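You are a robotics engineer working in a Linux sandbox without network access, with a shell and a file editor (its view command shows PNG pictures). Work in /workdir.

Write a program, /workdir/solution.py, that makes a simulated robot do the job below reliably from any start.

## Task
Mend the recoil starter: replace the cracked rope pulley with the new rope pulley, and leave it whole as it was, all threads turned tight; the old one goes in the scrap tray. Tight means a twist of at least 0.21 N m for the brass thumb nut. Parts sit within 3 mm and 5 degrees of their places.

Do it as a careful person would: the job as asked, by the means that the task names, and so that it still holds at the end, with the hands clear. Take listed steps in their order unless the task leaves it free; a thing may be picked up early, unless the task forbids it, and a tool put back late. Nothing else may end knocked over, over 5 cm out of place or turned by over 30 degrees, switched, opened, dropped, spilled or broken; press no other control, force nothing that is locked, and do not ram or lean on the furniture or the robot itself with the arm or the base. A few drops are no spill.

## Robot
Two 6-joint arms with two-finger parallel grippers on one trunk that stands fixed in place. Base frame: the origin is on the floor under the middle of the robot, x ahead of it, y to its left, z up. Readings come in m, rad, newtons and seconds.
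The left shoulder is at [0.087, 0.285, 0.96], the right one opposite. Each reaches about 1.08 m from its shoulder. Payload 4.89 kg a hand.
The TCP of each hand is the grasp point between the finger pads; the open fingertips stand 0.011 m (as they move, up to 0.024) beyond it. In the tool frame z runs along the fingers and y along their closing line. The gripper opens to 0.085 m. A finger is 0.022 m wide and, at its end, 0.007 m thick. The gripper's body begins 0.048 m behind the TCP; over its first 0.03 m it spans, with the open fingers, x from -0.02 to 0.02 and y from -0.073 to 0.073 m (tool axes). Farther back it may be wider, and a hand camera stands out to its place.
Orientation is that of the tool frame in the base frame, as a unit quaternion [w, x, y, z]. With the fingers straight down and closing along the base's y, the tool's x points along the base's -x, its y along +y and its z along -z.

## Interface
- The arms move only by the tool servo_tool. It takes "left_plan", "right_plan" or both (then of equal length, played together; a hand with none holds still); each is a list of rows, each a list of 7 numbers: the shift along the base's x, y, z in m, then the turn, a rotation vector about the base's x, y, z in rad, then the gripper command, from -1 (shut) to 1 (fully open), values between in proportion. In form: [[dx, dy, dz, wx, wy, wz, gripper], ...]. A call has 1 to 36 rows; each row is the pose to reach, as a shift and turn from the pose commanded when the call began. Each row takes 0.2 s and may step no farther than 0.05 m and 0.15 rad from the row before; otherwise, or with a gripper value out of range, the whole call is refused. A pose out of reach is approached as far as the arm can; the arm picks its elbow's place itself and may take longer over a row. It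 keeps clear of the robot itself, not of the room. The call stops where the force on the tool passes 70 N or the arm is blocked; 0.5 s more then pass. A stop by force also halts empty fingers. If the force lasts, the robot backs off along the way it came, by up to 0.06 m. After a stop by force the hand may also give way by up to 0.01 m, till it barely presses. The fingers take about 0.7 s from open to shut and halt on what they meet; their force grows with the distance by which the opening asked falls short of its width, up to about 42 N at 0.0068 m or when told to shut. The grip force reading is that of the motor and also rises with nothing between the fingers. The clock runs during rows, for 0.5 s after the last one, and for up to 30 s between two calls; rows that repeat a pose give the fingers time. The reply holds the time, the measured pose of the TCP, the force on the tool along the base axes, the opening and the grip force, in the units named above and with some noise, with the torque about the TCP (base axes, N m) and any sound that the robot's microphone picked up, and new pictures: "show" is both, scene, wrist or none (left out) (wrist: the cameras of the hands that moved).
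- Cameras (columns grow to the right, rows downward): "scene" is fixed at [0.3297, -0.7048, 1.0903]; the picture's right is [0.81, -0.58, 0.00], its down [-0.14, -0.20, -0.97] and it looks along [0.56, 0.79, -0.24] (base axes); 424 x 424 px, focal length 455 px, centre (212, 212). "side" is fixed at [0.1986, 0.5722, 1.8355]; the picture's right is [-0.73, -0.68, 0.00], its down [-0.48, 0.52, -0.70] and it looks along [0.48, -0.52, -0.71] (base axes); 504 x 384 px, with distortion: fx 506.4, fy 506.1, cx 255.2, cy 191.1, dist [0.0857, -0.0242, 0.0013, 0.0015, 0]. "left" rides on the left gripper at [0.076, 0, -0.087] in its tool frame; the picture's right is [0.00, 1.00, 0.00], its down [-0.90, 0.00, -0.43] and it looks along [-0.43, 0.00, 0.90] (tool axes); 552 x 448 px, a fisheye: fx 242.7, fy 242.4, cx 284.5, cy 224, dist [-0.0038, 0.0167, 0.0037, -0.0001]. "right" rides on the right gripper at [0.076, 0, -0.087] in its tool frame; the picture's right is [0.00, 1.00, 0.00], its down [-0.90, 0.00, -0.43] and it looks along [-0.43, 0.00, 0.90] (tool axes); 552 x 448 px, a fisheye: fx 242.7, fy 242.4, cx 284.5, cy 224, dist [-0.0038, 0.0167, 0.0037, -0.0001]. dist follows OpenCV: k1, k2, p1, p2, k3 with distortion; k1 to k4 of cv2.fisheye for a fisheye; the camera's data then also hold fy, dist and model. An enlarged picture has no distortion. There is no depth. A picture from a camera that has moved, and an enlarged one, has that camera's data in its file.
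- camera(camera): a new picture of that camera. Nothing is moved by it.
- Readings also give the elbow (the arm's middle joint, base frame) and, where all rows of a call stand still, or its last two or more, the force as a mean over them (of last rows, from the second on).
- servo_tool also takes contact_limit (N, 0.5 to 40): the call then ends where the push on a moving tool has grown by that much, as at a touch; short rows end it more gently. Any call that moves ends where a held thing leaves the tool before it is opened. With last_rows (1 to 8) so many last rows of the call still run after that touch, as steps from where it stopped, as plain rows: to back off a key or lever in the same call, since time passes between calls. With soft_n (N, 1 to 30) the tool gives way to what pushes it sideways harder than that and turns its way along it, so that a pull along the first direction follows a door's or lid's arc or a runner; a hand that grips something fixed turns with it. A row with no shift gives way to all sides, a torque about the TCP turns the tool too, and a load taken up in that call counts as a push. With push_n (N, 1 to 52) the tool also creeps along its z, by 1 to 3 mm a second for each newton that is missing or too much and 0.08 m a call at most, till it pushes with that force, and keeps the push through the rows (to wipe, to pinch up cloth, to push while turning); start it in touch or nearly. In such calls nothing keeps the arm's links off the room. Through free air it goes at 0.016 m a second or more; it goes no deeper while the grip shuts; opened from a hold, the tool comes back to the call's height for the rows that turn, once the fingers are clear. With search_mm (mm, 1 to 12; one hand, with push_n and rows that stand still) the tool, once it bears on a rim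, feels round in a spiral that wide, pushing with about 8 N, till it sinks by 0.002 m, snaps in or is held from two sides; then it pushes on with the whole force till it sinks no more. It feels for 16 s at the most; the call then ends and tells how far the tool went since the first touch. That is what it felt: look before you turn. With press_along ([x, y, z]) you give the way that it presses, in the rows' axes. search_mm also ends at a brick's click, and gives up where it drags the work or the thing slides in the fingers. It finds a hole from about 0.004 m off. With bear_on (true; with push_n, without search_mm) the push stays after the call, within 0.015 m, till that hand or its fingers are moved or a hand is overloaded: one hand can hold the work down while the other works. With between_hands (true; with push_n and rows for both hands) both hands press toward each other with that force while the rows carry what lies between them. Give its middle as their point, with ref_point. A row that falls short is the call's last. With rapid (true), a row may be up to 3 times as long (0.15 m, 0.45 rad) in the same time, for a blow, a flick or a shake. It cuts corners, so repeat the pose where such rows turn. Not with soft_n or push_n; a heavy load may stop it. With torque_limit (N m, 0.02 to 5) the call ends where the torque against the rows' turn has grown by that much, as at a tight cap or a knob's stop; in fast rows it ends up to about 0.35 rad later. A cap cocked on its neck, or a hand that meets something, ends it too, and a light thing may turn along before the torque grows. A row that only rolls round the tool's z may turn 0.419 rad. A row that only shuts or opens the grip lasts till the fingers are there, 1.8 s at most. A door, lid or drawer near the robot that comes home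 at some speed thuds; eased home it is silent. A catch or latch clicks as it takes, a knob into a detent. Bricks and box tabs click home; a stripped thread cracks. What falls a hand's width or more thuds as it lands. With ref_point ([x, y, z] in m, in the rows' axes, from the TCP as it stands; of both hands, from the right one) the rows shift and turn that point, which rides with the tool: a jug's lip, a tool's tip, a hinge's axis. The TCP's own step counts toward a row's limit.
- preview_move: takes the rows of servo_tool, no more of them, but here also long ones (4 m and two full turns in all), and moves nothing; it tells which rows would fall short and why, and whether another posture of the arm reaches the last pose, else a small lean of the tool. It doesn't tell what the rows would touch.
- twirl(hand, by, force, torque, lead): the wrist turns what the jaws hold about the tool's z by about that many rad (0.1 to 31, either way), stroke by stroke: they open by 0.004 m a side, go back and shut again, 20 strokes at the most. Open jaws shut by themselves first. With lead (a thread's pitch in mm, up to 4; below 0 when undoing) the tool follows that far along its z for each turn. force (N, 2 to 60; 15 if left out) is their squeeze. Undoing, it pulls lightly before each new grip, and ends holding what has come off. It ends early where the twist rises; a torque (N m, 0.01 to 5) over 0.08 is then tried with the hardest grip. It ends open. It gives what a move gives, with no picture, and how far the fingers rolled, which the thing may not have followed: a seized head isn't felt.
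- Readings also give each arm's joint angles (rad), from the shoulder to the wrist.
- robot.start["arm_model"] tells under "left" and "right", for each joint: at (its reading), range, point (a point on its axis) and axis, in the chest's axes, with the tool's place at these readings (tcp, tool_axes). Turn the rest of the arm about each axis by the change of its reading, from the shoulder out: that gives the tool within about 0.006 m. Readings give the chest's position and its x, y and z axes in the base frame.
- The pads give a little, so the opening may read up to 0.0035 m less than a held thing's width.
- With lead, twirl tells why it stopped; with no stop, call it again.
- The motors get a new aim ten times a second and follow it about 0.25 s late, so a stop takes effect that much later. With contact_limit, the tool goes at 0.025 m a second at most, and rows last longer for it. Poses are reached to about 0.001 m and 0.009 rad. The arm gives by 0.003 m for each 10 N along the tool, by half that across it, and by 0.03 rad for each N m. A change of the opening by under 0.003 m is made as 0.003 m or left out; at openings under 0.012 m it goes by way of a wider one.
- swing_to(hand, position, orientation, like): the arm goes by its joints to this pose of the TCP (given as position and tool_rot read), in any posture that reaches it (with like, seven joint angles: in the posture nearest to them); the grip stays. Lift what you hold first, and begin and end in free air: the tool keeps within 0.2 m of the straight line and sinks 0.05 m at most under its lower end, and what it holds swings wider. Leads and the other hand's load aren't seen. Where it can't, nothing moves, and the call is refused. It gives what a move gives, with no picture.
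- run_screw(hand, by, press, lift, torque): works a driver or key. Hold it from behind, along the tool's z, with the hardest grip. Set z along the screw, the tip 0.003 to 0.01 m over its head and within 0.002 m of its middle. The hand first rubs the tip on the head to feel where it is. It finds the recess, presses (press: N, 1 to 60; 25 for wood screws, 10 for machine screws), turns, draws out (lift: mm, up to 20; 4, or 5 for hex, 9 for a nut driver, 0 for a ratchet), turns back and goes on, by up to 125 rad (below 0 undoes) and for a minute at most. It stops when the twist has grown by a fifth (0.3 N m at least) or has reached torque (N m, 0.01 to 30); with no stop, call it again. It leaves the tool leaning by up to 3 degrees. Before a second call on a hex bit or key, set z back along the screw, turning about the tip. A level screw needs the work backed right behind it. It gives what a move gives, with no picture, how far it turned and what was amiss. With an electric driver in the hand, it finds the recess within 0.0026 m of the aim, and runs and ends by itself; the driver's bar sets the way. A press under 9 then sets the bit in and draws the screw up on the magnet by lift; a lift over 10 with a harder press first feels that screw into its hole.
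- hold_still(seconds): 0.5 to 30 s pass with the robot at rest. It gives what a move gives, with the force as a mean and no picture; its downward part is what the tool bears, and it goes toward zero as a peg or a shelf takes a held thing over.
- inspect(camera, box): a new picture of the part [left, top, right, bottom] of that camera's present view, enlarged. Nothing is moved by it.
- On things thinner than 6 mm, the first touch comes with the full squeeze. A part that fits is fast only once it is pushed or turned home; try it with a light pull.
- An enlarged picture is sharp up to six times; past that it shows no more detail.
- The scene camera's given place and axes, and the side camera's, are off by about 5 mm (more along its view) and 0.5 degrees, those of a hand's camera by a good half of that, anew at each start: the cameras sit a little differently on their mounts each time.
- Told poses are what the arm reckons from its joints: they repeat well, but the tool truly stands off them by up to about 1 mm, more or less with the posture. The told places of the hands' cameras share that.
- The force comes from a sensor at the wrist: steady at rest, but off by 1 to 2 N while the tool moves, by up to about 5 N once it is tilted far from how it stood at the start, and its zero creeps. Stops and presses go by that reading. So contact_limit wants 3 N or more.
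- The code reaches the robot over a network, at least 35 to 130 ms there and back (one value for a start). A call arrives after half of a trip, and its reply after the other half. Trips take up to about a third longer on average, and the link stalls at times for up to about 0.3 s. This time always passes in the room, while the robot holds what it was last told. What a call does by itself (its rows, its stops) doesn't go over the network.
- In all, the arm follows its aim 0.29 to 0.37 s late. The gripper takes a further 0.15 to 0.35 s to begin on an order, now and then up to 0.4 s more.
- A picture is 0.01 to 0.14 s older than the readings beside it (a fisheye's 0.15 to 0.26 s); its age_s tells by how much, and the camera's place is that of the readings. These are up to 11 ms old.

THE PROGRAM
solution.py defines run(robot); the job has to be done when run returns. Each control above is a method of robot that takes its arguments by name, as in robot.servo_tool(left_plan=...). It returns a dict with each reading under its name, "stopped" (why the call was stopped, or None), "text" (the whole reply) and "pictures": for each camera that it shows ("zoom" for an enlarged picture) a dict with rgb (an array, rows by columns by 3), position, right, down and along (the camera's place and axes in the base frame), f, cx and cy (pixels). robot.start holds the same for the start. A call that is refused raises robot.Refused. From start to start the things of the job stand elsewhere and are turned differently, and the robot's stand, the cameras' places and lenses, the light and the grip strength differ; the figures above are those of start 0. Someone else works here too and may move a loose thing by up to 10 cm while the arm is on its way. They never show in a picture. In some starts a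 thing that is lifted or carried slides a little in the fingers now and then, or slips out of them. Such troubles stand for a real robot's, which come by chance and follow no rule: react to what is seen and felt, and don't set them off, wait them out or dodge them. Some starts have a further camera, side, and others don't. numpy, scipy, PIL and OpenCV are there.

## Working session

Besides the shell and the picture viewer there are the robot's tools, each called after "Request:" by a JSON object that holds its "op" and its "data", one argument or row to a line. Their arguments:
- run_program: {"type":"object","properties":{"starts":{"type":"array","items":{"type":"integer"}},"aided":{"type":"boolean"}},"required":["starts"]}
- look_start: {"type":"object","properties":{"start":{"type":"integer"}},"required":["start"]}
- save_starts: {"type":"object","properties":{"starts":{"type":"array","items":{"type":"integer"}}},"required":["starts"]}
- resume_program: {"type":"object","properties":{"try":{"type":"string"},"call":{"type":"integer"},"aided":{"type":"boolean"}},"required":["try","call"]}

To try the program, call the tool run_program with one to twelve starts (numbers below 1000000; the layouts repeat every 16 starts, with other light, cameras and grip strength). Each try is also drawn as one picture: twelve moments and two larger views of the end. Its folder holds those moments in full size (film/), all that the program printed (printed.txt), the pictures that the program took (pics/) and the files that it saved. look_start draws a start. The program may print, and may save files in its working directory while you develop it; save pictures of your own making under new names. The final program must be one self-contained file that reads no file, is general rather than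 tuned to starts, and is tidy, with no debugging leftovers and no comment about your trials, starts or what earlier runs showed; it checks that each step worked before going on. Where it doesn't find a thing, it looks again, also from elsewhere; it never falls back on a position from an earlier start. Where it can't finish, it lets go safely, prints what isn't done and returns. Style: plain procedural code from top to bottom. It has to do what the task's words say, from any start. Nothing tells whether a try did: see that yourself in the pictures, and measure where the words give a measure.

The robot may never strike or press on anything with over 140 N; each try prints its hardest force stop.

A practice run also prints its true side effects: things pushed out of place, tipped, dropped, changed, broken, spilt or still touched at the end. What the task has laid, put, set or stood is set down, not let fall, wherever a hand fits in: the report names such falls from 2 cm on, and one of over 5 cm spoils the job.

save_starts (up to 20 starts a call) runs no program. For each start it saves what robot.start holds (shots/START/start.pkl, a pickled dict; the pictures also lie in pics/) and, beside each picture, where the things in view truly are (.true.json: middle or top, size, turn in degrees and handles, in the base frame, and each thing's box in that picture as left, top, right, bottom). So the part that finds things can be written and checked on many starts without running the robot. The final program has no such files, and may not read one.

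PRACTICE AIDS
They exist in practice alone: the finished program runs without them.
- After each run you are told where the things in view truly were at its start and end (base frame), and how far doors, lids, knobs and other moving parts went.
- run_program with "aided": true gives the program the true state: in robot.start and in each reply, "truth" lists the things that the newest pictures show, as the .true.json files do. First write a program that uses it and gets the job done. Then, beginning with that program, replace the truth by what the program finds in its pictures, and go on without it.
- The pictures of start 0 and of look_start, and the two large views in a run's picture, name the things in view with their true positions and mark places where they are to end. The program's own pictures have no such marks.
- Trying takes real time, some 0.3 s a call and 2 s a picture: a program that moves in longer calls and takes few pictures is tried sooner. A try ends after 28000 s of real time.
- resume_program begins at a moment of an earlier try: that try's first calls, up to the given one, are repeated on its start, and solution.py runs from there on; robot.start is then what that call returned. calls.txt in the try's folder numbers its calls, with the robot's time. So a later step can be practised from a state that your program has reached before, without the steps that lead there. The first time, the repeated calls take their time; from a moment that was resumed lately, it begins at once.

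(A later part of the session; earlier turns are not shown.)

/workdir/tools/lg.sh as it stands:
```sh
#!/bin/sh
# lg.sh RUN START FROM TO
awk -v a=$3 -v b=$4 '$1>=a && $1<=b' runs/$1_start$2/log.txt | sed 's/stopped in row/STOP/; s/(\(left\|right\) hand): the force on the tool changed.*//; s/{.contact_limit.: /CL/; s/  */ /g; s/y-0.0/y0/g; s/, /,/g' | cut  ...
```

```bash
cd /workdir && sed -n 1,470p dev/p2.py
```

```text
# ---------------------------------------------------------------- moving

TOUCH = 3.0            # N
WRIST_RANGE = 2.88     # rad to either side; a full stroke is then eleven flats of the nut
UPRIGHT_REACH = 0.905  # from the arm's first axis, with the fingers straight down
HAND_LENGTH = 0.21     # from the wrist to the TCP
MOST_LEAN = 0.55
HOVER = 0.06


def make_hand(robot, name):
    arm = robot.start["arm_model"][name]
    hand = SimpleNamespace(robot=robot, name=name, command=1.0, grip=None, held=None, hold=None,
                           shoulder=np.add(arm["point"][0], robot.start["chest position"])[:2],
                           wrist_sense=np.sign(arm["axis"][-1][2]),
                           correction=np.eye(4), calibrated=False)
    view = make_view(hand, read(hand, robot.start)["pictures"][name])
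    hand.lens, hand.mount, hand.aim = view.lens, inv(hand.pose) @ view.camera, hand.pose
    return hand


def read(hand, reply):
    w, x, y, z = reply[hand.name + "_tool_rot"]
    hand.pose = frame(reply[hand.name + "_position"], Rotation.from_quat([x, y, z, w]).as_rotvec())
    hand.width = reply[hand.name + "_grip_width"]
    hand.twist = reply[hand.name + "_ft_torque"][2]
    hand.wrist = reply[hand.name + "_joint angles"][-1] * hand.wrist_sense
    return reply


def look(hand, centre, radius):
    """A picture from the hand's camera, enlarged to show this far round a point."""
    camera = hand.pose @ hand.mount @ hand.correction
    half = hand.lens["f"] * radius / norm(centre - camera[:3, 3])
    if half > 170:
        return make_view(hand, hand.robot.camera(camera=hand.name)["pictures"][hand.name])
    size = np.array(hand.lens["rgb"].shape[1::-1])
    middle = np.clip(project(hand.lens, camera, centre), half, size - half)
    box = [int(v) for v in (*(middle - half), *(middle + half))]
    return make_view(hand, hand.robot.inspect(camera=hand.name, box=box)["pictures"]["zoom"])


def look_at(hand, thing, spread):
    middle = apply(thing.pose, np.array([0, 0, min(thing.shape.height, 0.04) / 2]))
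    return look(hand, middle, thing.shape.radius + spread)


def spot_check(hand, thing, spread):
    """Look for a thing close to where it should be. Returns its pose or None."""
    return locate(look_at(hand, thing, spread), thing.shape, thing.pose, spread)


def step_between(start, goal):
    return np.concatenate([goal[:3, 3] - start[:3, 3], turn_of(goal @ inv(start))])


def stepped(pose, step):
    return frame(pose[:3, 3] + step[:3], turn_of(frame(turn=step[3:]) @ pose))


def servo(hand, rows, **limits):
    """Play the rows and tell whether something stopped them.

    Rows count from the commanded pose, round which the arm lands with some scatter;
    hand.aim is a running estimate of that pose."""
    plan = [[*map(float, row), hand.command] for row in rows]
    reply = read(hand, hand.robot.servo_tool(**{hand.name + "_plan": plan}, **limits))
    if np.any(rows):
        hand.aim = stepped(hand.aim, rows[-1])
        miss = step_between(hand.aim, hand.pose)
        lost = reply["stopped"] or norm(miss[:3]) > 3 * MM or norm(miss[3:]) > 2 * DEG
        hand.aim = hand.pose if lost else stepped(hand.aim, miss / 3)
    thing = hand.held
    if thing:
        thing.pose = hand.pose @ hand.hold
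        if hand.width < hand.grip.width - 4.5 * MM:
            hand.held, thing.lost = None, True
            raise Trouble("it slipped out of the fingers")
    return bool(reply["stopped"])


def set_fingers(hand, width):
    hand.command = float(np.clip(width / 0.0425 - 1, -1, 1))
    servo(hand, np.zeros((2, 6)))


def roll(hand, angle, rise=0.0, **limits):
    """Turn the wrist, anticlockwise as seen from above."""
    count = int(abs(angle) / 0.41) + 1
    whole = np.array([0, 0, rise, *(-angle * hand.aim[:3, 2])])
    return servo(hand, [whole * k / count for k in range(1, count + 1)], **limits)


def move(hand, goal, step=0.035, floor=lambda position: 0):
    """Go straight to the goal, but nowhere lower than floor(position)."""
    turn = wrap(hand.wrist + yaw_of(goal) - yaw_of(hand.pose)) - hand.wrist
    if abs(turn) > 1.3:
        roll(hand, turn)
    start, whole = hand.aim[:3, 3], step_between(hand.aim, goal)
    count = min(int(max(norm(whole[:3]) / step, norm(whole[3:]) / 0.14)) + 1, 34)
    rows = [whole * min(k / count, 1) for k in range(1, count + 3)]
    for row in rows:
        row[2] = max(row[2], floor(start + row[:3]) - start[2])
    stopped = servo(hand, rows)
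    miss = step_between(hand.pose, goal)
    if stopped or norm(miss[:3]) > 6 * MM or norm(miss[3:]) > 3 * DEG:
        raise Trouble(f"the {hand.name} hand cannot get there")


def rise(hand, height, **limits):
    """Go straight up, as far as the arm reaches."""
    count = int(height / 0.025) + 1
    return servo(hand, [[0, 0, height * min(k / count, 1), 0, 0, 0] for k in range(1, count + 3)], **limits)


def sink(hand, goal, step, push=TOUCH):
    """Go down to the goal or to a touch, which counts once it is felt twice at the same height.
    Returns the height left over the goal."""
    touch = np.inf
    for _ in range(5):
        whole = step_between(hand.aim, goal)
        count = min(int(max(norm(whole[:3]) / step, norm(whole[3:]) / 0.14)) + 1, 34)
        rows = [whole * min(k / count, 1) for k in range(1, count + 3)]
        if not servo(hand, rows, contact_limit=push) or touch - hand.pose[2, 3] < MM:
            break
        touch = hand.pose[2, 3]
    return hand.pose[2, 3] - goal[2, 3]


def travel(hand, goal):
    """Go to the goal, gaining height first."""
    if apart(hand.pose, goal) > 5 * MM and goal[2, 3] > hand.pose[2, 3] + 3 * MM:
        rise(hand, min(goal[2, 3] - hand.pose[2, 3], 0.08))
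    move(hand, goal)


def tool_pose(position, yaw, lean=0.0):
    """Fingers down, leaning toward yaw, with the camera behind them."""
    return upright(position, yaw) @ frame(turn=(0, np.pi - lean, 0))


def bearing(hand, pose):
    x, y = pose[:2, 3] - hand.shoulder
    return np.arctan2(y, x)


def lean_for(hand, pose):
    """How far the fingers must lean outward to reach that far."""
    return max(norm(pose[:2, 3] - hand.shoulder) - UPRIGHT_REACH, 0) / HAND_LENGTH


def strain(hand, tool, margin=0.0):
    """By how much, in m, this pose of the tool lies beyond the arm's reach or the wrist's turn."""
    wrist = apply(tool, np.array([0, 0, -HAND_LENGTH]))
    overreach = norm(wrist[:2] - hand.shoulder) + margin - UPRIGHT_REACH
    overturn = abs(wrap(yaw_of(tool) - bearing(hand, tool))) - 2.7
    return max(overreach, overturn * HAND_LENGTH, 0)


def withdraw(hand):
    rest = tool_pose((hand.shoulder[0] + 0.45, hand.shoulder[1], 1.05), 0)
    if apart(hand.pose, rest) > 0.02:
        travel(hand, rest)


# ---------------------------------------------------------------- finding

SEARCH_PLACES = (0, 0), (0, 0.15), (0, -0.15), (-0.12, 0), (0.08, 0.1), (0.08, -0.1), (0, 0.3), (0, -0.3)
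FARTHEST = 1.06        # x up to which the hands reach
MAP_STEP = 4 * MM


def make_thing(name, shapes, position=(0, 0, 0), seat=None):
    """shapes: the ways in which it may lie, the upright one first."""
    return SimpleNamespace(name=name, shapes=shapes, shape=shapes[0], pose=frame(position),
                           seat=seat, mounted=seat is not None, lost=False, failed_grips=[])


def overlook(hand, position, radius):
    """A picture from high over a place, or from as near to that as the arm gets."""
    withdraw(hand.other)
    out = position[:2] - (0.08, 0) - hand.shoulder
    over = hand.shoulder + out * min(1, 0.82 / norm(out))
    travel(hand, tool_pose((*over, position[2] + 0.25), 0, 0.2))
    return look(hand, position, radius)


def above(hand, thing):
    lean = min(lean_for(hand, thing.pose), MOST_LEAN)
    return tool_pose(thing.pose[:3, 3] + (0, 0, 0.145), bearing(hand, thing.pose) if lean else 0, lean)


def level_at(job, thing, points, margin=1.5 * MM, slope=10):
    """For each point the level of all but this thing under it or within the margin.
    Farther off, a level falls away by the slope."""
    cells = (points[:, :2] - job.grid[0, 0, :2]) / MAP_STEP
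    off_board = map_coordinates(job.off_board, cells.T[::-1], order=1, mode="nearest") > margin
    level = job.starter.pose[2, 3] - BOARD_THICKNESS * off_board
    for other in job.parts + [job.tray, job.starter]:
        if other is not thing and not other.lost:
            local = abs(apply(inv(levelled(other.pose)), points)[:, :2])
            for height, outer, inner, *box in other.shape.relief:
                distance = norm(np.maximum(abs(local - box[:2]) - box[2:], 0), axis=1)
                gap = np.maximum(distance - outer, inner - distance) - margin
                level = np.maximum(level, other.pose[2, 3] + height - slope * np.maximum(gap, 0))
    return level


def could_rest(job, thing, shape, pose):
    """Whether the thing can lie there, as the drawings on the leaflet cannot."""
    if thing is job.starter:
        return tilt_of(pose) < 10 * DEG
    if thing is job.tray and apart(pose, job.starter.pose) < 0.12:
        return False
    highest = level_at(job, thing, apply(pose, shape.edges[:, :3])).max()
    return tilt_of(pose) < 70 * DEG and job.starter.pose[2, 3] - 0.026 < pose[2, 3] < highest + 0.02


def recognise(job, view, thing, guesses):
    """The ways (score, shape, pose) in which the thing may lie near these guesses (pose, spread),
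    the likeliest for each place and the likeliest of those first."""
    for twin in job.pawls:
        if thing in job.pawls and twin is not thing:
            pixels = project(view.lens, view.camera, apply(twin.pose, twin.shape.edges[:, :3]))
            cv2.fillConvexPoly(view.image, cv2.convexHull(pixels.astype(np.int32)), 0)
    ways = [(shape, locate(view, shape, *guess)) for shape in thing.shapes for guess in guesses]
    ways = [(score(view, shape, pose), shape, pose) for shape, pose in ways
            if pose is not None and could_rest(job, thing, shape, pose)]
    ways.sort(key=lambda way: -way[0] - way[1].lead)
    return [way for k, way in enumerate(ways) if all(apart(way[2], other[2]) > 0.02 for other in ways[:k])]


def search(job, hand, thing, spread):
    """Look widely for a thing, from one place after another, and check it from close by.
    A part may also lie on the starter or lean on it."""
    start = frame((*thing.pose[:2, 3], job.starter.pose[2, 3]))
    for place in SEARCH_PLACES:
        guess = frame((*place, 0)) @ start
        view = overlook(hand, guess[:3, 3], spread + 0.03)
        guess[0, 3] = min(guess[0, 3], FARTHEST - spread)
        guesses = [(guess, spread)]
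        if thing.shape is STARTER:
            guesses += [(raised(guess, level), spread) for level in (0.025, -0.025, 0.05, -0.05)]
        elif thing in job.parts:
            guesses += [(raised(job.starter.pose, level), 0.06) for level in (0.03, 0.055, 0.08)]
            if any(place) and thing.shape.radius > 0.02:
                leaning = frame((0.05, 0, 0.045), (0, 45 * DEG, 0))
                guesses += [(job.starter.pose @ upright((0, 0, 0), side * DEG) @ leaning, 0.06)
                            for side in range(0, 360, 45)]
        for _, thing.shape, thing.pose in recognise(job, view, thing, guesses)[:3]:
            travel(hand, above(hand, thing))
            guesses = [(levelled(thing.pose), 0.03)]
            if tilt_of(thing.pose) > 6 * DEG:
                guesses.append((thing.pose, 0.03))
            ways = recognise(job, look_at(hand, thing, 0.03), thing, guesses)
            if ways and ways[0][0] > SURE_SCORE:
                _, thing.shape, thing.pose = ways[0]
                return
    thing.pose = start
    raise Trouble(f"the {thing.name} is nowhere to be seen")


def find(job, hand, thing, hover):
    """Bring the hand to hover(), which follows the thing's pose, and measure the thing from there."""
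    withdraw(hand.other)
    for _ in range(4):
        travel(hand, hover())
        pose = spot_check(hand, thing, 0.02)
        if pose is None:
            search(job, hand, thing, 0.16)
            continue
        thing.pose = pose
        if apart(hand.pose, hover()) < 0.015:
            return
    raise Trouble(f"the {thing.name} cannot be made out from close by")


def find_from_above(job, hand, thing):
    find(job, hand, thing, lambda: above(hand, thing))


def confirm(hand, thing, spread):
    """Measure a thing again from where the hand is."""
    pose = spot_check(hand, thing, spread)
    if pose is None:
        raise Trouble(f"the {thing.name} is not where it should be")
    thing.pose = pose


def calibrate(job, hand, thing, hover, opening, height):
    """Learn how the camera sits on the hand: from views of a thing at three turns of the wrist,
    and from its level, felt at this height over its foot with the fingers at this opening."""
    find(job, hand, thing, lambda: raised(hover(), 0.01))
    start, pairings = hand.pose, []
    for turn in (1.4, -1.4, 0):
        move(hand, start @ frame(turn=(0, 0, turn)))
        view = look(hand, thing.pose[:3, 3] + (0, 0, height / 2), thing.shape.radius * 0.5 + 0.04)
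        pose = locate(view, thing.shape, thing.pose, 0.02)
        if pose is None:
            raise Trouble(f"lost sight of the {thing.name}")
        pairings.append(match(view, thing.shape, fit(view, thing.shape, pose, FREE, (3, 2)), 2))
    camera_leeway = np.array([3 * MM, 3 * MM, 6 * MM] + [0.3 * DEG] * 3)
    leeway = FREE * [1, 1, 0, 1, 1, 1]
    thing.pose, _ = solve(pairings, thing.pose, leeway, 20, camera_leeway)

    set_fingers(hand, opening)
    tips = np.array([(x, 0, finger_reach(opening)) for x in (-0.011, 0.011)])
    goal = hover()
    goal = raised(goal, thing.pose[2, 3] + height - apply(goal, tips)[:, 2].min())
    move(hand, raised(goal, 0.02))
    if not 2 * MM < sink(hand, raised(goal, -0.018), 1.5 * MM) < 0.034:
        raise Trouble(f"the {thing.name} is not where the fingers feel for it")
    thing.pose[2, 3] = apply(hand.pose, tips)[:, 2].min() - height
    rise(hand, 0.025)
    pose, correction = solve(pairings, thing.pose, leeway, 2, camera_leeway)
    for view in [pairing[0] for pairing in pairings] + [look_at(hand, thing, 0.01)]:
        view.camera = view.camera @ correction
        if score(view, thing.shape, pose) < LEAST_SCORE:
            raise Trouble(f"the views of the {thing.name} disagree")
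    thing.pose = levelled(pose)
    hand.correction, hand.calibrated = hand.correction @ correction, True


def map_bench(job):
    """Note for each point of the bench how far the bare green top reaches round it."""
    x, y = np.meshgrid(np.arange(-0.36, 0.2, MAP_STEP), np.arange(-0.65, 0.45, MAP_STEP))
    job.grid = job.starter.pose[:3, 3] + np.dstack([x, y, np.full_like(x, -BOARD_THICKNESS)])
    bare = np.zeros(x.shape, bool)
    for hand, side in ((job.right, -0.35), (job.left, 0)):
        view = overlook(hand, job.starter.pose[:3, 3] + (-0.03, side, 0), 1.0)
        red, green, blue = cv2.split(cv2.GaussianBlur(colours(view, job.grid), (0, 0), 0.7))
        tint = np.dstack([(green - other) / (green + other + 10) for other in (red, blue)])
        seen = in_sight(view, job.grid) & (green > 25) & (abs(y - side) < 0.38)
        greenness = tint.min(axis=2)
        bench = np.median(tint[seen & (greenness > np.percentile(greenness[seen], 70))], axis=0)
        bare |= seen & (tint > bench - (0.06, 0.035)).all(axis=2)
    bare = np.pad(cv2.medianBlur(bare.astype(np.uint8), 5), 1)
    job.room = cv2.distanceTransform(bare, cv2.DIST_L2, cv2.DIST_MASK_PRECISE)[1:-1, 1:-1] * MAP_STEP


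def free_spot(job, thing, hands, near, wanted, reach=UPRIGHT_REACH - 0.02):
    """A spot for the thing that is bare this far round, near a point and in easy reach of these hands."""
    room = job.room
    for other in job.parts + [job.tray, job.starter] + job.obstacles:
        if other is not thing:
            distance = norm(job.grid[..., :2] - other.pose[:2, 3], axis=2)
            room = np.minimum(room, distance - other.shape.radius)
    for hand in hands:
        room = room * (norm(job.grid[..., :2] - hand.shoulder, axis=2) < reach)
    merit = 30 * np.minimum(room, wanted) - norm(job.grid[..., :2] - near, axis=2)
    best = np.unravel_index(merit.argmax(), merit.shape)
    if room[best] < 0.7 * wanted:
        raise Trouble("there is no free spot on the bench")
    return job.grid[best]


# ---------------------------------------------------------------- handling

MOST_LIFT = 4 * MM     # by which the fingertips may stay over their usual height


def grip_pose(hand, thing, grip, lean, share=0.0):
    """The tool's pose in this grip, following this share of the thing's tilt.
    A thing that lies is held near the fingers' lower edge."""
    shape, outward = thing.shape, bearing(hand, thing.pose)
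    if shape.period > np.pi:
        yaw = yaw_of(thing.pose)
    else:
        yaw = outward if lean else wrap(yaw_of(thing.pose), np.pi) * bool(shape.period)
    shift = 5 * MM if shape.tipping and grip.usual and not lean else grip.shift
    pads = tool_pose((0, 0, shape.tips + 4 * MM + 0.011 * np.sin(lean) - shape.height / 2), outward, lean)
    tool = upright((0, 0, 4 * MM - finger_reach(grip.width)), outward - yaw - grip.turn) @ frame((shift, 0, 0))
    tilt = turn_of(thing.pose @ inv(levelled(thing.pose)))
    return frame(apply(thing.pose, np.array([0, 0, shape.height / 2])), share * tilt) @ pads @ tool


def hand_outline(grip):
    """Points on the fingers as they come in and close, on the gripper and on its camera."""
    tip, side = finger_reach(grip.width), grip.opening / 2
    fingers = [(0.011, y, tip) for y in np.linspace(grip.width / 2, side + 0.007, 4)]
    body = [(0.011, side + 0.016, tip - 0.02), (0.02, 0.073, -0.048), (0.04, 0.04, -0.09)]
    points = [(k * x, y, z) for x, y, z in fingers + body for k in (-1, 0, 1)] + [(0.1, 0.02, -0.075)]
    return np.array([(x, k * y, z - back) for x, y, z in points for k in (-1, 1) for back in (0, 0.025)])


def plan_grip(job, hand, thing, least_lean):
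    """Choose a grip that has room, is in reach and has not failed. Returns the tool's pose in it."""
    shape, options = thing.shape, []
    lean = max(lean_for(hand, thing.pose), least_lean)
    if lean > MOST_LEAN:
        raise Trouble(f"it is too far for the {hand.name} hand")
    for rank, grip in enumerate(shape.grips):
        for share in (1, 0.5, 0) if tilt_of(thing.pose) > 6 * DEG else (0,):
            pose = grip_pose(hand, thing, grip, max([lean] + shape.tipping[:rank == 0]), share)
            points = apply(pose, hand_outline(grip))
            lift = max((level_at(job, thing, points) + MM - points[:, 2]).max(), 0)
            beyond = strain(hand, pose @ frame((0, 0, -HOVER)), 0.03 * share - 8 * MM) > 0
            askew = abs(pose[:3, 1] @ thing.pose[:3, 2])
            failures = sum((other is grip) + (other.width == grip.width) for other in thing.failed_grips)
            cost = (2 * max(lift - 2 * MM, 0) / MM + 20 * askew + 4 * failures + 100 * beyond
                    + rank / len(shape.grips) - share)
            options.append((cost, grip, raised(pose, min(lift, MOST_LIFT))))
    _, hand.grip, pose = min(options, key=lambda option: option[0])
    return pose


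def feel_down(hand, goal, beyond):
    """Bring the open fingers down to the goal, and beyond it where a thing lies so low that they
    must touch down. Returns the pose at which they can close, which makes them longer."""
    short = sink(hand, goal, 5 * MM)
    if beyond and short < 1.5 * MM:
        goal = goal @ frame((0, 0, beyond))
        short = sink(hand, goal, 2 * MM)
    if short < 1.5 * MM:
        return goal
    growth = finger_reach(hand.grip.width) - finger_reach(hand.grip.opening)
    return goal @ frame((0, 0, 0.7 * MM - growth - short))


def reach_for(job, hand, thing, least_lean=0.0):
    """Bring the open fingers round a thing, trying one grip after another till they find room,
    and see that it is still between them."""
    def plan():
        return plan_grip(job, hand, thing, least_lean)

    if thing.lost:
        search(job, hand, thing, 0.16)
    for _ in range(4):
        find(job, hand, thing, lambda: plan() @ frame((0, 0, -HOVER)))
        goal = plan()
        set_fingers(hand, hand.grip.opening)
        move(hand, goal @ frame((0, 0, -0.045)))
        landing = feel_down(hand, goal, 8 * MM if thing.shape is PAWL_ON_SIDE else 0)
        if landing[2, 3] < goal[2, 3] + 5 * MM:
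            break
        thing.failed_grips.append(hand.grip)
        move(hand, goal @ frame((0, 0, -HOVER)))
    else:
        raise Trouble("the fingers find no room round it")
    pose = spot_check(hand, thing, 8 * MM)
    if pose is None or abs(landing[:3, 1] @ (pose - thing.pose)[:3, 3]) > (hand.width - hand.grip.width) / 2:
        raise Trouble("it is no longer between the fingers")
    goal, thing.pose = levelled(pose) @ inv(levelled(thing.pose)) @ landing, pose
    move(hand, raised(goal, landing[2, 3] - goal[2, 3]))


def close_on(hand, thing, squeeze=8 * MM):
    set_fingers(hand, hand.grip.width - squeeze)
    if abs(hand.width - hand.grip.width) > 3 * MM:
        thing.failed_grips.append(hand.grip)
        set_fingers(hand, hand.grip.opening)
        raise Trouble("the fingers did not close on it properly")
    hand.held, hand.hold, thing.lost = thing, inv(hand.pose) @ thing.pose, False


def check_hold(hand):
    """Measure how the held thing sits in the fingers."""
    confirm(hand, hand.held, 8 * MM)
    hand.hold = inv(hand.pose) @ hand.held.pose


def carry(job, hand, pose):
    """Lift the held thing and bring it over this pose, keeping it just clear of what is below."""
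    thing, goal = hand.held, pose @ inv(hand.hold)
    thing.mounted = False
    drop = hand.pose[2, 3] - thing.pose[2, 3] + thing.shape.radius * np.sin(tilt_of(thing.pose))

    def floor(position):
```

```bash
cd /workdir && sed -n 471,900p dev/p2.py; cat dev/wrap.py
```

```text
        level = level_at(job, thing, position[None], thing.shape.radius + 0.025, 1)[0]
        return max(level + 8 * MM, job.starter.pose[2, 3] + 0.018) + drop

    height = floor(hand.pose[:3, 3]) - hand.pose[2, 3]
    if height > 2 * MM and rise(hand, height, contact_limit=10):
        raise Trouble("it is caught on something")
    thing.failed_grips = []
    move(hand, raised(goal, floor(goal[:3, 3]) - goal[2, 3]), 0.015, floor)


def carrying_pose(hand, position, yaw=0.0):
    """The held thing's pose at this position, level and turned so that the tool has this yaw,
    or as near to it as the arm allows."""
    yaw -= yaw_of(inv(hand.hold))
    turn = min(np.arange(-180, 180, 5) * DEG, key=lambda turn: abs(turn) + strain(
        hand, upright(position, yaw + turn) @ inv(hand.hold), 5 * MM) / MM)
    return upright(position, yaw + turn)


def lower_onto(hand, pose, slack):
    """Lower the held thing till it stands at this pose; tell whether it does."""
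    for _ in range(2):
        check_hold(hand)
        goal = pose @ inv(hand.hold)
        sink(hand, raised(goal, slack + 4 * MM), 5 * MM)
        if 1.5 * MM < sink(hand, raised(goal, -slack - 6 * MM), 2 * MM) < 2 * slack + 6 * MM:
            return True
    return False


def release(hand, level):
    """Let go, back off and see that the thing stands at this level as it was set."""
    thing, hand.held = hand.held, None
    set_fingers(hand, hand.grip.opening)
    rise(hand, HOVER)
    thing.pose = upright((*thing.pose[:2, 3], level), yaw_of(thing.pose))
    confirm(hand, thing, 0.015)


def beside_starter(job):
    return job.starter.pose[:2, 3] + (-0.04, 0.15)


def park(job, hand, hands=()):
    """Set the held thing on the bench, on the hand's side or where all these hands reach it.
    A thing that lies is set aslant, where the wrist can come at it from every side."""
    thing = hand.held
    near = beside_starter(job) if hand is job.left and not hands else thing.pose[:2, 3] * (1, 0.5)
    place = free_spot(job, thing, hands or [hand], near, max(thing.shape.radius + 8 * MM, 0.055))
    spot = carrying_pose(hand, place, np.pi / 4 if thing.shape.tipping else 0)
    carry(job, hand, spot)
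    if not lower_onto(hand, spot, 4 * MM if hand.grip.usual else 10 * MM):
        job.obstacles.append(make_thing("obstacle", [NUT], place))
        raise Trouble("the spot on the bench is not free")
    release(hand, place[2])


def tip_over(job, hand):
    """Turn the held thing past its balance on the bench, so that it settles on its next face.
    Tells whether its hold is fit for that."""
    thing, shape = hand.held, hand.held.shape
    if not shape.tipping or not hand.grip.usual:
        return False
    goal = tool_pose((0, 0, 0), np.pi / 2, -shape.tipping[1])
    up = (goal @ hand.hold)[2, :3]
    if up[2] > np.cos(sum(shape.tipping) - 0.12) or (shape.period and up[1] > -0.8):
        return False
    place = free_spot(job, thing, [hand], beside_starter(job), 0.075, UPRIGHT_REACH - HAND_LENGTH / 2)
    carry(job, hand, carrying_pose(hand, place, np.pi / 2))
    check_hold(hand)
    points = apply(goal @ hand.hold, shape.edges[:, :3])
    goal[:3, 3] = place - (*points[:, :2].mean(axis=0), points[:, 2].min())
    travel(hand, raised(goal, 0.04))
    sink(hand, raised(goal, 8 * MM), 5 * MM)
    sink(hand, raised(goal, -6 * MM), 2 * MM)
    hand.held, thing.lost = None, True
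    set_fingers(hand, hand.grip.opening)
    move(hand, tool_pose(place + (0, 0, 0.12), np.pi / 2))
    return True


def take(job, hand, thing, least_lean=0.0):
    """Take the thing upright and by its usual width, first setting it right on the bench if need be."""
    for _ in range(8):
        reach_for(job, hand, thing, least_lean)
        if thing.shape is NUT and (thing.mounted or apart(thing.pose, job.starter.pose) < 5 * MM):
            unscrew(hand, thing)
        else:
            close_on(hand, thing)
        if thing.shape is thing.shapes[0] and hand.grip.usual:
            return
        if not tip_over(job, hand):
            park(job, hand)
            thing.lost = True
    raise Trouble("it cannot be stood upright")


def hand_over(job, thing, giver):
    map_bench(job)
    take(job, giver, thing)
    park(job, giver, [giver, giver.other])


def fetch(job, thing, seat):
    """Take the thing and carry it over its seat, given in the housing's frame. Returns the seat."""
    hand, period = job.left, thing.shapes[0].period

    def seat_pose():
        pose = job.starter.pose @ seat
        turn = yaw_of(thing.pose) - yaw_of(hand.pose) - yaw_of(pose)
        return pose @ upright((0, 0, 0), turn - wrap(turn, period) if period else turn)

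    if not thing.lost:
        find_from_above(job, hand, job.starter)
    take(job, hand, thing)
    carry(job, hand, seat_pose())
    confirm(hand, job.starter, 8 * MM)
    return seat_pose()


def slide_on(hand, seat, depth):
    """Slide the held thing down its pin, whose top is depth over the seat, feeling round for it."""
    for x, y in ((0, 0), (0, 0), (1, 0), (-1, 0), (0, 1), (0, -1), (2, 0), (-2, 0)):
        check_hold(hand)
        if tilt_of(hand.held.pose) > 8 * DEG:
            raise Trouble("it has turned in the fingers")
        goal = seat @ inv(hand.hold) @ frame((0.8 * MM * x, 0.8 * MM * y, 0))
        entry = raised(goal, depth + 3 * MM)
        if hand.pose[2, 3] > entry[2, 3] + 5 * MM:
            move(hand, raised(goal, hand.pose[2, 3] - goal[2, 3]))
            sink(hand, entry, 5 * MM)
        move(hand, entry)
        if sink(hand, raised(goal, -3 * MM), 2 * MM, 5.0) < 4.5 * MM:
            return
        rise(hand, max(entry[2, 3] - hand.pose[2, 3], 2 * MM))
    raise Trouble("it does not go onto its pin")


def sits_on(thing, seat):
    off = inv(seat) @ thing.pose
    turned = abs(wrap(yaw_of(off), thing.shape.period)) if thing.shape.period else 0
    return norm(off[:3, 3]) < 2 * MM and max(tilt_of(off), turned) < 3.5 * DEG


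def leave_on(hand, seat):
    """Let go of the held thing on its seat and see that it sits there."""
    thing = hand.held
    release(hand, seat[2, 3])
    if not sits_on(thing, seat):
        raise Trouble("it does not sit on its seat")


# ---------------------------------------------------------------- the nut

PITCH = 1.25 * MM
STROKE = 2 * WRIST_RANGE
TIGHT = 0.33           # N m aimed at
TIGHT_ENOUGH = 0.25


def regrip_nut(hand, nut, stud, wrist, squeeze):
    """Let go of the nut on the stud, turn the wrist back to this angle and take the nut again.
    Returns the twist that the sensor read while the fingers were free."""
    nut.pose = upright((*stud[:2, 3], nut.pose[2, 3]))
    if hand.held:
        hand.held = None
        set_fingers(hand, 0.038)
    roll(hand, wrist - hand.wrist)
    position = grip_pose(hand, nut, hand.grip, 0)[:3, 3]
    move(hand, tool_pose(position, yaw_of(hand.pose)))
    zero = hand.twist
    close_on(hand, nut, squeeze)
    return zero


def holds_fast(hand):
    """Pull lightly to feel whether the held nut is on its thread."""
    start = hand.pose[2, 3]
    servo(hand, [[0, 0, min(k, 4) * MM, 0, 0, 0] for k in range(1, 7)], contact_limit=TOUCH + 1)
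    return hand.pose[2, 3] - start < 2 * MM


def unscrew(hand, nut):
    stud, nut.mounted = nut.pose, True
    for _ in range(12):
        regrip_nut(hand, nut, stud, -WRIST_RANGE, 8 * MM)
        roll(hand, STROKE, PITCH * STROKE / (2 * np.pi) + 0.7 * MM)
        if not holds_fast(hand):
            nut.mounted = False
            return
    raise Trouble("it does not come off")


def run_down(hand):
    """One stroke down the thread; tells whether the nut has met its seat."""
    angle = -WRIST_RANGE - hand.wrist
    return roll(hand, angle, PITCH * angle / (2 * np.pi), torque_limit=0.1)


def start_thread(job, hand, nut):
    seat = fetch(job, nut, frame((0, 0, STUD_TOP)))
    check_hold(hand)
    middle = apply(hand.hold, np.array([0, 0, NUT.height / 2]))
    if norm(middle[:2]) > 1.5 * MM or tilt_of(nut.pose) > 2.5 * DEG:
        raise Trouble("it sits askew in the fingers")
    roll(hand, WRIST_RANGE - hand.wrist)
    goal = upright(seat[:3, 3], yaw_of(nut.pose)) @ inv(hand.hold)
    move(hand, raised(goal, 4 * MM))
    sink(hand, raised(goal, -4 * MM), 2 * MM)
    servo(hand, [[0, 0, -MM, 0, 0, 0]] * 2)
    run_down(hand)
    if not holds_fast(hand):
        raise Trouble("the thread did not catch")
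    nut.mounted = True


def tighten(hand, nut, stud):
    """Turn the seated nut in small steps till the twist is enough."""
    for _ in range(3):
        zero = regrip_nut(hand, nut, stud, hand.wrist + (60 if hand.wrist < 0 else -60) * DEG, 1.0)
        most = 0.0
        for _ in range(25):
            servo(hand, [[0, 0, 0, 0, 0, -0.03]] * 3)
            most = max(most, hand.twist - zero)
            if most > TIGHT:
                break
        if most > TIGHT_ENOUGH:
            return
    raise Trouble("it does not get tight")


# ---------------------------------------------------------------- the steps of the job

def survey(job):
    """Find the starter, the new pulley and the tray, and measure the cameras on the first two."""
    left, right, starter, new = job.left, job.right, job.starter, job.new
    if not left.calibrated:
        search(job, left, starter, 0.3)
        calibrate(job, left, starter, lambda: tool_pose(starter.pose[:3, 3] + (0, 0, 0.13), 0), 0, STARTER.height)
        starter.shapes, starter.shape = [HOUSING], HOUSING
        starter.pose = upright(starter.pose[:3, 3], wrap(yaw_of(starter.pose), np.pi))
    map_bench(job)
    job.off_board = job.room
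    if not right.calibrated:
        grip = NEW_PULLEY.grips[0]
        search(job, right, new, 0.3)
        calibrate(job, right, new, lambda: raised(grip_pose(right, new, grip, lean_for(right, new.pose)), HOVER),
                  grip.opening, DISC_TOP)
    search(job, right, job.tray, 0.3)


def find_mounted(job, thing):
    """Measure the starter, and with it the parts that have not been taken off yet."""
    if thing.mounted:
        find_from_above(job, job.left, job.starter)
        for part in job.parts:
            if part.mounted:
                part.pose = job.starter.pose @ part.seat


def take_off(job, thing):
    find_mounted(job, thing)
    take(job, job.left, thing)
    park(job, job.left)


def scrap_old_pulley(job):
    old, tray, hand = job.old, job.tray, job.left
    find_mounted(job, old)
    if lean_for(hand, tray.pose) > max(0.35, lean_for(job.right, tray.pose)):
        hand = job.right
    if lean_for(hand, old.pose) > 0.35 or (hand is job.right and apart(old.pose, job.starter.pose) < 0.1):
        hand_over(job, old, hand.other)
    if not old.lost:
        find_from_above(job, hand, tray)
    take(job, hand, old, lean_for(hand, tray.pose))
    carry(job, hand, carrying_pose(hand, tray.pose[:3, 3]))
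    confirm(hand, tray, 0.012)
    floor = carrying_pose(hand, tray.pose[:3, 3] + (0, 0, TRAY_FLOOR))
    if not lower_onto(hand, floor, 5 * MM):
        raise Trouble("it does not reach the tray's floor")
    release(hand, floor[2, 3])
    confirm(hand, tray, 0.012)
    if apart(tray.pose, old.pose) > 0.025:
        raise Trouble("it is not in the tray")


def fit_new_pulley(job):
    hand, new = job.left, job.new
    if lean_for(hand, new.pose) > 0:
        hand_over(job, new, job.right)
    seat = fetch(job, new, PULLEY_SEAT)
    slide_on(hand, seat, PLATE_SEAT[2, 3] - PULLEY_SEAT[2, 3])
    leave_on(hand, seat)


def pawl_seat(job, pawl):
    """Measure the new pulley in the housing. Returns the pawl's seat on it."""
    job.new.pose = job.starter.pose @ PULLEY_SEAT
    confirm(job.left, job.new, 5 * MM)
    return job.new.pose @ inv(PULLEY_SEAT) @ pawl.seat


def fit_pawl(job, pawl):
    fetch(job, pawl, pawl.seat)
    seat = pawl_seat(job, pawl)
    slide_on(job.left, seat, 9 * MM)
    leave_on(job.left, seat)


def fit_plate(job):
    """Before the plate hides them, see that nothing has knocked the pawls off their seats."""
    hand, plate = job.left, job.plate
    if plate.lost or apart(plate.pose, job.starter.pose) < 0.1:
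        take_off(job, plate)
    for pawl in job.pawls:
        find_from_above(job, hand, job.starter)
        pose = spot_check(hand, pawl, 0.015)
        pawl.pose, pawl.lost = (pawl.pose, True) if pose is None else (pose, False)
        if pawl.lost or not sits_on(pawl, pawl_seat(job, pawl)):
            fit_pawl(job, pawl)
    seat = fetch(job, plate, PLATE_SEAT)
    slide_on(hand, seat, STUD_TOP - PLATE_SEAT[2, 3])
    leave_on(hand, seat)


def fit_nut(job):
    hand, nut = job.left, job.nut
    if nut.mounted:
        find_from_above(job, hand, job.starter)
        reach_for(job, hand, nut)
    else:
        start_thread(job, hand, nut)
    seat = job.starter.pose @ NUT_SEAT
    for _ in range(12):
        regrip_nut(hand, nut, seat, WRIST_RANGE, 5.5 * MM)
        if run_down(hand) and nut.pose[2, 3] < seat[2, 3] + 4 * MM:
            break
    else:
        raise Trouble("it does not run down to its seat")
    tighten(hand, nut, seat)
    leave_on(hand, seat)


def free_hand(job, hand):
    """Set down whatever the hand holds and get the hand up."""
    for _ in range(2):
        if hand.held and not hand.held.mounted:
            attempt(job, "set it down", park, hand)
    if hand.held and not hand.held.mounted:
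        sink(hand, raised(hand.pose, -0.15), 5 * MM)
        hand.held.lost = True
    hand.held = None
    if hand.pose[2, 3] < job.starter.pose[2, 3] + 0.125:
        set_fingers(hand, max(hand.width + 0.012, 0.04))
        rise(hand, job.starter.pose[2, 3] + 0.13 - hand.pose[2, 3])


def attempt(job, name, step, *arguments):
    """Do a step and tell whether it went well."""
    try:
        step(job, *arguments)
        return True
    except (Trouble, job.robot.Refused) as trouble:
        print(f"Trying to {name}: {trouble}.")
        return False


def persist(job, name, step, *arguments):
    """Do a step, beginning it again after any trouble. Tells whether it got done."""
    for _ in range(8):
        if attempt(job, name, step, *arguments):
            return True
        for hand in (job.left, job.right):
            attempt(job, f"free the {hand.name} hand", free_hand, hand)
    return False


def make_job(robot):
    job = SimpleNamespace(robot=robot, left=make_hand(robot, "left"), right=make_hand(robot, "right"),
                          obstacles=[])
    job.left.other, job.right.other = job.right, job.left
    ahead = np.array([0.85, 0, 0.75])
    job.starter = make_thing("starter", [STARTER], ahead + (0, 0.2, 0))
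    job.tray = make_thing("scrap tray", [TRAY], ahead + (0, -0.1, 0))
    job.new = make_thing("new pulley", [NEW_PULLEY], ahead + (0, -0.15, 0))
    job.old = make_thing("cracked pulley", [OLD_PULLEY], seat=PULLEY_SEAT)
    job.nut = make_thing("thumb nut", [NUT, NUT_ON_SIDE, NUT_UPSIDE_DOWN], seat=NUT_SEAT)
    job.plate = make_thing("friction plate", [PLATE, PLATE_UPSIDE_DOWN], seat=PLATE_SEAT)
    job.pawls = [make_thing(f"{name} pawl", [PAWL, PAWL_ON_SIDE, PAWL_UPSIDE_DOWN], seat=PULLEY_SEAT @ seat)
                 for name, seat in zip(("near", "far"), PAWL_SEATS)]
    job.parts = [job.new, job.old, job.nut, job.plate, *job.pawls]
    return job


def run(robot):
    job = make_job(robot)
    steps = [("find the parts", survey),
             *[(f"take off the {part.name}", take_off, part) for part in (job.nut, job.plate, *job.pawls)],
             ("lay the cracked pulley in the tray", scrap_old_pulley),
             ("fit the new pulley", fit_new_pulley),
             *[(f"fit the {pawl.name}", fit_pawl, pawl) for pawl in job.pawls],
             ("fit the friction plate", fit_plate),
             ("fit and tighten the thumb nut", fit_nut)]
    while steps and persist(job, *steps[0]):
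        steps.pop(0)
    for hand in (job.left, job.right):
        persist(job, "withdraw", lambda job: withdraw(hand))
    print("Not done: " + "; ".join(step[0] for step in steps) if steps else "The starter is mended.")


# ======================= development logging (not part of the final file)
import pickle as _pk, time as _time, traceback as _tb, os as _os
_LOG = open("log.txt", "w"); _S = dict(t=0, n=0, truth=None, depth=0, views=0); _VIEWS = []
def _p(*a):
    _LOG.write("%3d %6.1f %s" % (_S["n"], _S["t"], " " * _S["depth"]) + " ".join(map(str, a)) + "\n"); _LOG.flush()
def _show(T):
    return "None" if T is None else "(%.1f %.1f %.1f y%.1f t%.1f)" % (*(T[:3, 3] * 1000), yaw_of(T) / DEG, min(tilt_of(T), np.pi - tilt_of(T)) / DEG)
def _name(shape):
    return [k for k, v in globals().items() if v is shape][0]
_TN = dict(NUT_ON_SIDE="brass thumb nut", NUT_UPSIDE_DOWN="brass thumb nut", PLATE_UPSIDE_DOWN="friction plate", PAWL_ON_SIDE="pawl", PAWL_UPSIDE_DOWN="pawl", NUT="brass thumb nut", PLATE="friction plate", PAWL="pawl", OLD_PULLEY="cracked rope pulley", NEW_PULLEY="new rope pulley", TRAY="scrap tray", HOUSING="starter housing", STARTER="starter housing")
class _Spy:
    def __init__(self, robot): self._r = robot
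    def __getattr__(self, k):
        f = getattr(self._r, k)
        if k in ("start", "Refused"): return f
        def g(**kw):
            reply = f(**kw); _S["n"] += 1; _S["t"] = reply.get("time_s", _S["t"]); _S["reply"] = reply
            if reply.get("truth"): _S["truth"] = reply["truth"]
            return reply
        return g
_servo = servo
def servo(hand, rows, **limits):
    try:
        if _S.get("drop") and hand.held and _S["drop"][0] <= _S["leg"] and not (len(rows) and np.any(rows[-1][3:]) and not np.any(rows[-1][:3])):
            k = int(_S["drop"][1] * (len(rows) - 2)) + 1; _S["drop"] = None
            _p("!! INJECTED DROP", hand.held.name, "row", k, "of", len(rows))
            plan = [[*map(float, r), min(hand.command + 0.45, 1) if i >= k - 2 else hand.command] for i, r in enumerate((rows + [rows[-1]] * 3)[:k + 3][:36])]
            read(hand, hand.robot.servo_tool(**{hand.name + "_plan": plan})); hand.aim = hand.pose; hand.command = plan[-1][-1]
            hand.robot.hold_still(seconds=1.5); thing = hand.held; thing.pose = hand.pose @ hand.hold; hand.held, thing.lost = None, True
            raise Trouble("TEST")
        _S["leg"] = _S.get("leg", 0) + 1
        return _servo(hand, rows, **limits)
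    finally:
        r = _S["reply"]
        _p(".", hand.name[0], _show(hand.pose), "w%.1f" % (hand.width * 1000), "F", r.get(hand.name + "_force"), "Tz", hand.twist, "j%.2f" % hand.wrist, limits or "", (r.get("stopped") or "")[:110],
           [l for l in r["text"].split("\n") if "sound" in l or "heard" in l] or "")
_mv = make_view
def make_view(hand, picture):
    v = _mv(hand, picture); v.n = _S["n"]; v.truth = _S["truth"]; return v
_locate = locate
def locate(view, shape, guess, spread):
    pose = _locate(view, shape, guess, spread); name = _name(shape)
    if _S.get("quiet"): return pose
    tr = [t for t in view.truth or [] if t["name"] == _TN.get(name)]
    ref = guess if pose is None else pose
    tr = min(tr, key=lambda t: norm(np.array(t["centre"][:2]) - ref[:2, 3])) if tr else None
    _p("locate", name, "guess", _show(guess), "->", _show(pose), "s%.2f" % (score(view, shape, pose) if pose is not None else 0),
       "true (%.0f %.0f %.0f y%.0f t%.0f)" % (tr["centre"][0] * 1000, tr["centre"][1] * 1000, tr["foot_top_z"][0] * 1000, tr["yaw"], tr["tilt"]) if tr else "")
    _VIEWS.append(dict(n=view.n, png=cv2.imencode(".png", view.lens["rgb"])[1], lens={k: v for k, v in view.lens.items() if k != "rgb"}, camera=view.camera, tool=view.tool, width=view.width,
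                       held=view.held and (_name(view.held[0]), view.held[1]), shape=name, guess=guess, spread=spread, pose=pose, truth=tr))
    return pose
def _trace(name):
    f = globals()[name]
    def g(*a, **k):
        _p(">", name, *[getattr(x, "name", x if isinstance(x, str) else "") for x in a]); _S["depth"] += 1
        try: return f(*a, **k)
        except Trouble as e: _p("! TROUBLE", name, e); raise
        finally: _S["depth"] -= 1
    globals()[name] = g
_DROPS = {}
_carry = carry
def carry(job, hand, pose):
    name = hand.held.name; seen = _S.setdefault("seen", {}); key = (name, _S.get("step"))
    if key not in seen and _DROPS.get(name.split()[-1], 0) > _S["rng"].random():
        _S["drop"] = (1, _S["rng"].random() * 0.6) if _S["rng"].random() < 0.7 else (0, 0.99)
    seen[key] = 1; _S["leg"] = 0
    try: return _carry(job, hand, pose)
    finally: _S["drop"] = None
_persist = persist
def persist(job, name, *a):
    _S["step"] = name; return _persist(job, name, *a)
_recognise = recognise
def recognise(job, view, thing, *a):
    _S["quiet"] = True; ways = _recognise(job, view, thing, *a); _S["quiet"] = False
    tr = [t for t in view.truth or [] if t["name"] == _TN.get(_name(thing.shape))]
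    s, shape, pose = ways[0] if ways else (0, thing.shape, None)
    _p("recognise", *[_name(w[1]) + _show(w[2]) + "s%.2f" % w[0] for w in ways], "true", *["(%.0f %.0f %.0f y%.0f t%.0f)" % (t["centre"][0] * 1000, t["centre"][1] * 1000, t["foot_top_z"][0] * 1000, t["yaw"], t["tilt"]) for t in tr])
    _VIEWS.append(dict(n=view.n, png=cv2.imencode(".png", view.lens["rgb"])[1], lens={k: v for k, v in view.lens.items() if k != "rgb"}, camera=view.camera, tool=view.tool, width=view.width,
                       held=None, shape=_name(shape), guess=a[0][0][0], spread=a[0][0][1], pose=pose, truth=min(tr, key=lambda t: norm(np.array(t["centre"][:2]) - (thing.pose if pose is None else pose)[:2, 3])) if tr else None, wide=True))
    return ways
_plan = plan_grip
def plan_grip(job, hand, thing, *a):
    pose = _plan(job, hand, thing, *a); g = hand.grip
    if g is not thing.shape.grips[0] or tilt_of(thing.pose) > 6 * DEG: _p("plan", _name(thing.shape), "turn %.0f w%.0f shift %.0f" % (g.turn / DEG, g.width / MM, g.shift / MM), _show(pose))
    return pose
for _n in "persist search calibrate map_bench reach_for close_on park release hand_over slide_on tighten start_thread carry free_hand lower_onto tip_over take".split(): _trace(_n)
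_run = run
def run(robot):
    _S["rng"] = np.random.default_rng(int(abs(robot.start["left_position"][0]) * 1e4 + robot.start["pictures"]["left"]["rgb"].sum() % 1000))
    try: _run(_Spy(robot))
    except Exception: _p(_tb.format_exc()); raise
    finally: _pk.dump(_VIEWS, open("views.pkl", "wb"))
_print = print
def print(text):
    if "TEST" not in text: _print(text.replace("Trying to ", ""))
```

```bash
cd /workdir && cat tools/tr.sh; ls runs | tail -15; tools/tr.sh 037 50 "is not where it should be" 22 1 170
```

```text
#!/bin/sh
# tr.sh RUN START PATTERN BEFORE [nth] [w]: the log lines before a trouble
f=runs/$1_start$2/log.txt
n=$(grep -n "TROUBLE.*$3" $f | awk '{k=$1; sub(/^[0-9]+: */,"",$0)} $1!=l {split(k,a,":"); print a[1]} {l=$1}' | sed -n ${5:-1}p)
head -$n $f | grep -v " > \(free_hand\|carry\|lower_onto\|reach_for\|release\)" | sed 's/stopped in row/STOP/; s/(\(left\|right\) hand): the force on the tool changed.*//; s/{.contact_limit.: /CL/; s/  */ /g; s/y-0.0/y0/g; s/, /,/g; s/ guess ([^)]*)//; s/ Tz [-0-9.]*//; s/^ *\([0-9]*\) [0-9.]* /\1 /' | tail -$4 | cut -c1-${6:-150}; echo
035_start38
035_start39
036_start34
037_start40
037_start41
037_start42
037_start43
037_start44
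037_start45
037_start46
037_start47
037_start48
037_start49
037_start50
037_start51
97 . l (903.9 289.8 854.0 y165.1 t0.1) w26.9 F [0.5,-0.9,-1.8] j2.88 
98 . l (903.9 289.9 854.0 y165.1 t0.1) w26.9 F [-0.6,-0.7,-1.2] j2.88 CL4.0} STOP 5 
99 . l (903.9 289.9 854.0 y165.1 t0.1) w38.1 F [0.3,-0.5,-0.1] j2.88 
100 . l (904.1 289.9 854.5 y-164.7 t0.3) w38.1 F [-0.2,-0.8,-0.2] j-2.88 
101 . l (903.9 289.7 854.1 y-164.7 t0.2) w38.1 F [-0.1,-0.5,0.0] j-2.88 
101 > close_on left thumb nut 
102 . l (903.9 289.7 854.2 y-164.7 t0.2) w27.2 F [-0.3,-0.6,-0.2] j-2.88 
103 . l (903.8 289.8 855.6 y165.1 t0.3) w27.2 F [0.3,-0.7,0.0] j2.88 
104 . l (903.8 289.8 855.6 y165.1 t0.3) w27.2 F [-0.8,-0.7,-1.1] j2.88 CL4.0} STOP 4 
105 . l (903.8 289.8 855.7 y165.1 t0.3) w38.1 F [-0.2,-0.8,-0.5] j2.88 
106 . l (903.7 289.5 855.8 y-164.7 t0.1) w38.1 F [-1.2,-0.1,-0.4] j-2.88 
107 . l (903.9 289.5 854.7 y-164.5 t0.1) w38.1 F [-1.3,-0.5,-0.4] j-2.88 
107 > close_on left thumb nut 
108 . l (903.9 289.7 854.7 y-164.6 t0.0) w27.2 F [-3.3,2.0,-0.2] j-2.88 
109 . l (904.0 289.5 856.2 y165.6 t0.1) w27.2 F [-1.9,1.9,-1.2] j2.88 
110 . l (904.1 289.3 860.5 y165.5 t0.1) w26.9 F [-0.4,-0.2,-0.7] j2.88 CL4.0} 
110 > park left
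111 . l (904.1 289.7 865.0 y165.5 t0.1) w26.9 F [-0.4,-0.5,-1.8] j2.88 CL10} 
112 . l (904.0 289.6 865.2 y0.2 t0.4) w26.9 F [0.1,-0.4,-0.8] j0.00 
113 . l (864.5 451.3 789.3 y-0.2 t0.2) w26.9 F [0.2,-1.4,-0.4] j-0.21 
114 locate NUT -> None s0.00 true (865 451 758 y-105 t1)
114 ! TROUBLE lower_onto the thumb nut is not where it should be
```

```bash
cd /workdir && tools/lg.sh 037 50 113 135 150; python3 tools/vv.py 037 50:114 ; cat tools/vv.py
```

```text
113 226.5 . l (864.5 451.3 789.3 y-0.2 t0.2) w26.9 F [0.2,-1.4,-0.4] Tz -0.01 j-0.21 
113 226.5 > lower_onto left 
114 226.5 locate NUT guess (864.4 451.6 763.2 y164.4 t0.2) -> None s0.00 true (865 451 758 y-105 t1)
114 226.5 ! TROUBLE lower_onto the thumb nut is not where it should be
114 226.5 ! TROUBLE park the thumb nut is not where it should be
114 226.5 > free_hand left
114 226.5 > park left
114 226.5 > carry left 
115 228.3 . l (863.9 452.0 789.0 y-0.2 t0.2) w26.9 F [-0.4,-1.2,-0.4] Tz -0.02 j-0.21 
115 228.3 > lower_onto left 
116 228.3 locate NUT guess (863.8 452.3 762.9 y164.4 t0.2) -> None s0.00 true (865 452 758 y-105 t1)
116 228.3 ! TROUBLE lower_onto the thumb nut is not where it should be
116 228.3 ! TROUBLE park the thumb nut is not where it should be
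116 228.3 > park left
116 228.3 > carry left 
117 230.0 . l (863.8 452.0 789.0 y-0.2 t0.2) w26.9 F [-0.2,-1.0,-0.6] Tz -0.02 j-0.21 
117 230.0 > lower_onto left 
118 230.0 locate NUT guess (863.7 452.3 762.9 y164.4 t0.2) -> None s0.00 true (865 452 758 y-105 t1)
118 230.0 ! TROUBLE lower_onto the thumb nut is not where it should be
118 230.0 ! TROUBLE park the thumb nut is not where it should be
119 232.3 . l (863.5 451.8 770.7 y-0.2 t0.2) w26.9 F [-0.2,-0.1,0.4] Tz -0.01 j-0.21 CL3.0} STOP 6 
120 233.3 . l (863.5 451.7 770.7 y-0.2 t0.2) w26.9 F [-0.2,0.1,0.8] Tz 0.0 j-0.21 CL3.0} STOP 2 
121 234.8 . l (863.5 451.7 770.7 y-0.2 t0.2) w40.3 F [-0.3,0.0,0.0] Tz -0.01 j-0.21 
122 236.9 . l (863.6 451.4 874.5 y-0.2 t0.2) w40.3 F [-0.3,-0.4,-0.1] Tz -0.02 j-0.21 
122 236.9 > free_hand right
122 236.9 > take left thumb nut
122 236.9 > reach_for left thumb nut 
122 236.9 > search left thumb nut 
123 238.9 . l (863.7 451.2 954.9 y-0.2 t0.2) w40.3 F [-0.1,-0.8,-1.2] Tz -0.03 j-0.21 
124 240.6 . l (783.3 451.5 994.6 y0 t11.5) w40.3 F [0.1,-0.7,-0.6] Tz -0.02 j-0.24 
125 240.6 recognise NUT_UPSIDE_DOWN(854.2 452.7 756.9 y0.0 t14.1)s0.92 true (865 451 740 y-105 t0)
126 253.4 . l (854.4 452.4 901.9 y0.2 t0.1) w40.3 F [-0.5,-0.4,-0.3] Tz -0.02 j-0.21 
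127 253.4 recognise NUT(861.9 451.0 741.7 y0.0 t0.0)s0.92 true (865 451 740 y-105 t0)
128 260.2 . l (862.0 450.9 828.0 y0.2 t0.1) w40.3 F [0.1,-0.4,-0.2] Tz 0.0 j-0.20 
129 260.2 locate NUT guess (861.9 451.0 741.7 y0.0 t0.0) -> (863.2 451.0 739.3 y0.0 t0.0) s0.76 true (865 451 740 y-105 t0)
130 262.1 . l (862.0 450.9 828.2 y0.2 t0.1) w44.5 F [-0.1,-0.8,-0.2] Tz -0.01 j-0.20 
131 263.5 . l (863.9 450.8 810.2 y0.2 t0.1) w44.5 F [-0.3,-0.1,0.0] Tz -0.01 j-0.20 
132 266.4 . l (863.0 451.1 765.7 y0.2 t0.1) w44.0 F [-0.7,-0.2,-0.2] Tz -0.01 j-0.20 CL3.0} 
133 266.4 locate NUT guess (863.2 451.0 739.3 y0.0 t0.0) -> (862.9 450.9 739.3 y0.0 t0.0) s0.73 true (865 451 740 y-105 t0)
134 268.1 . l (863.0 451.1 765.7 y0.2 t0.1) w44.0 F [-0.7,-0.4,-0.4] Tz -0.01 j-0.20 
134 268.1 > close_on left thumb nut
135 270.4 . l (863.0 451.1 765.8 y0.2 t0.6) w26.9 F [-0.6,-0.8,-0.3] Tz -0.02 j-0.21 
135 270.4 > park left
135 270.4 > carry left 
import sys; sys.path[:0]=['dev','tools']
from v import *
ims=[]
for a in sys.argv[2:]:
    s,ns=a.split(':'); D=load('runs/%s_start%s'%(sys.argv[1],s))
    for n in map(int,ns.split(',')):
        for d in [d for d in D if d.n==n][:1]:
            v=mkview(d); sh=getattr(p1,d.shape); sc=500/v.image.shape[1]
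            im=draw(v,sh,d.pose if d.pose is not None else d.guess,sc,col=(0,255,0) if d.pose is not None else (0,0,255))
            cv2.putText(im,'s%s %d %s'%(s,d.n,d.shape),(5,18),0,0.55,(255,255,0),1); ims.append(im)
sheet(ims,min(len(ims),3),500,'/tmp/v.png')
```

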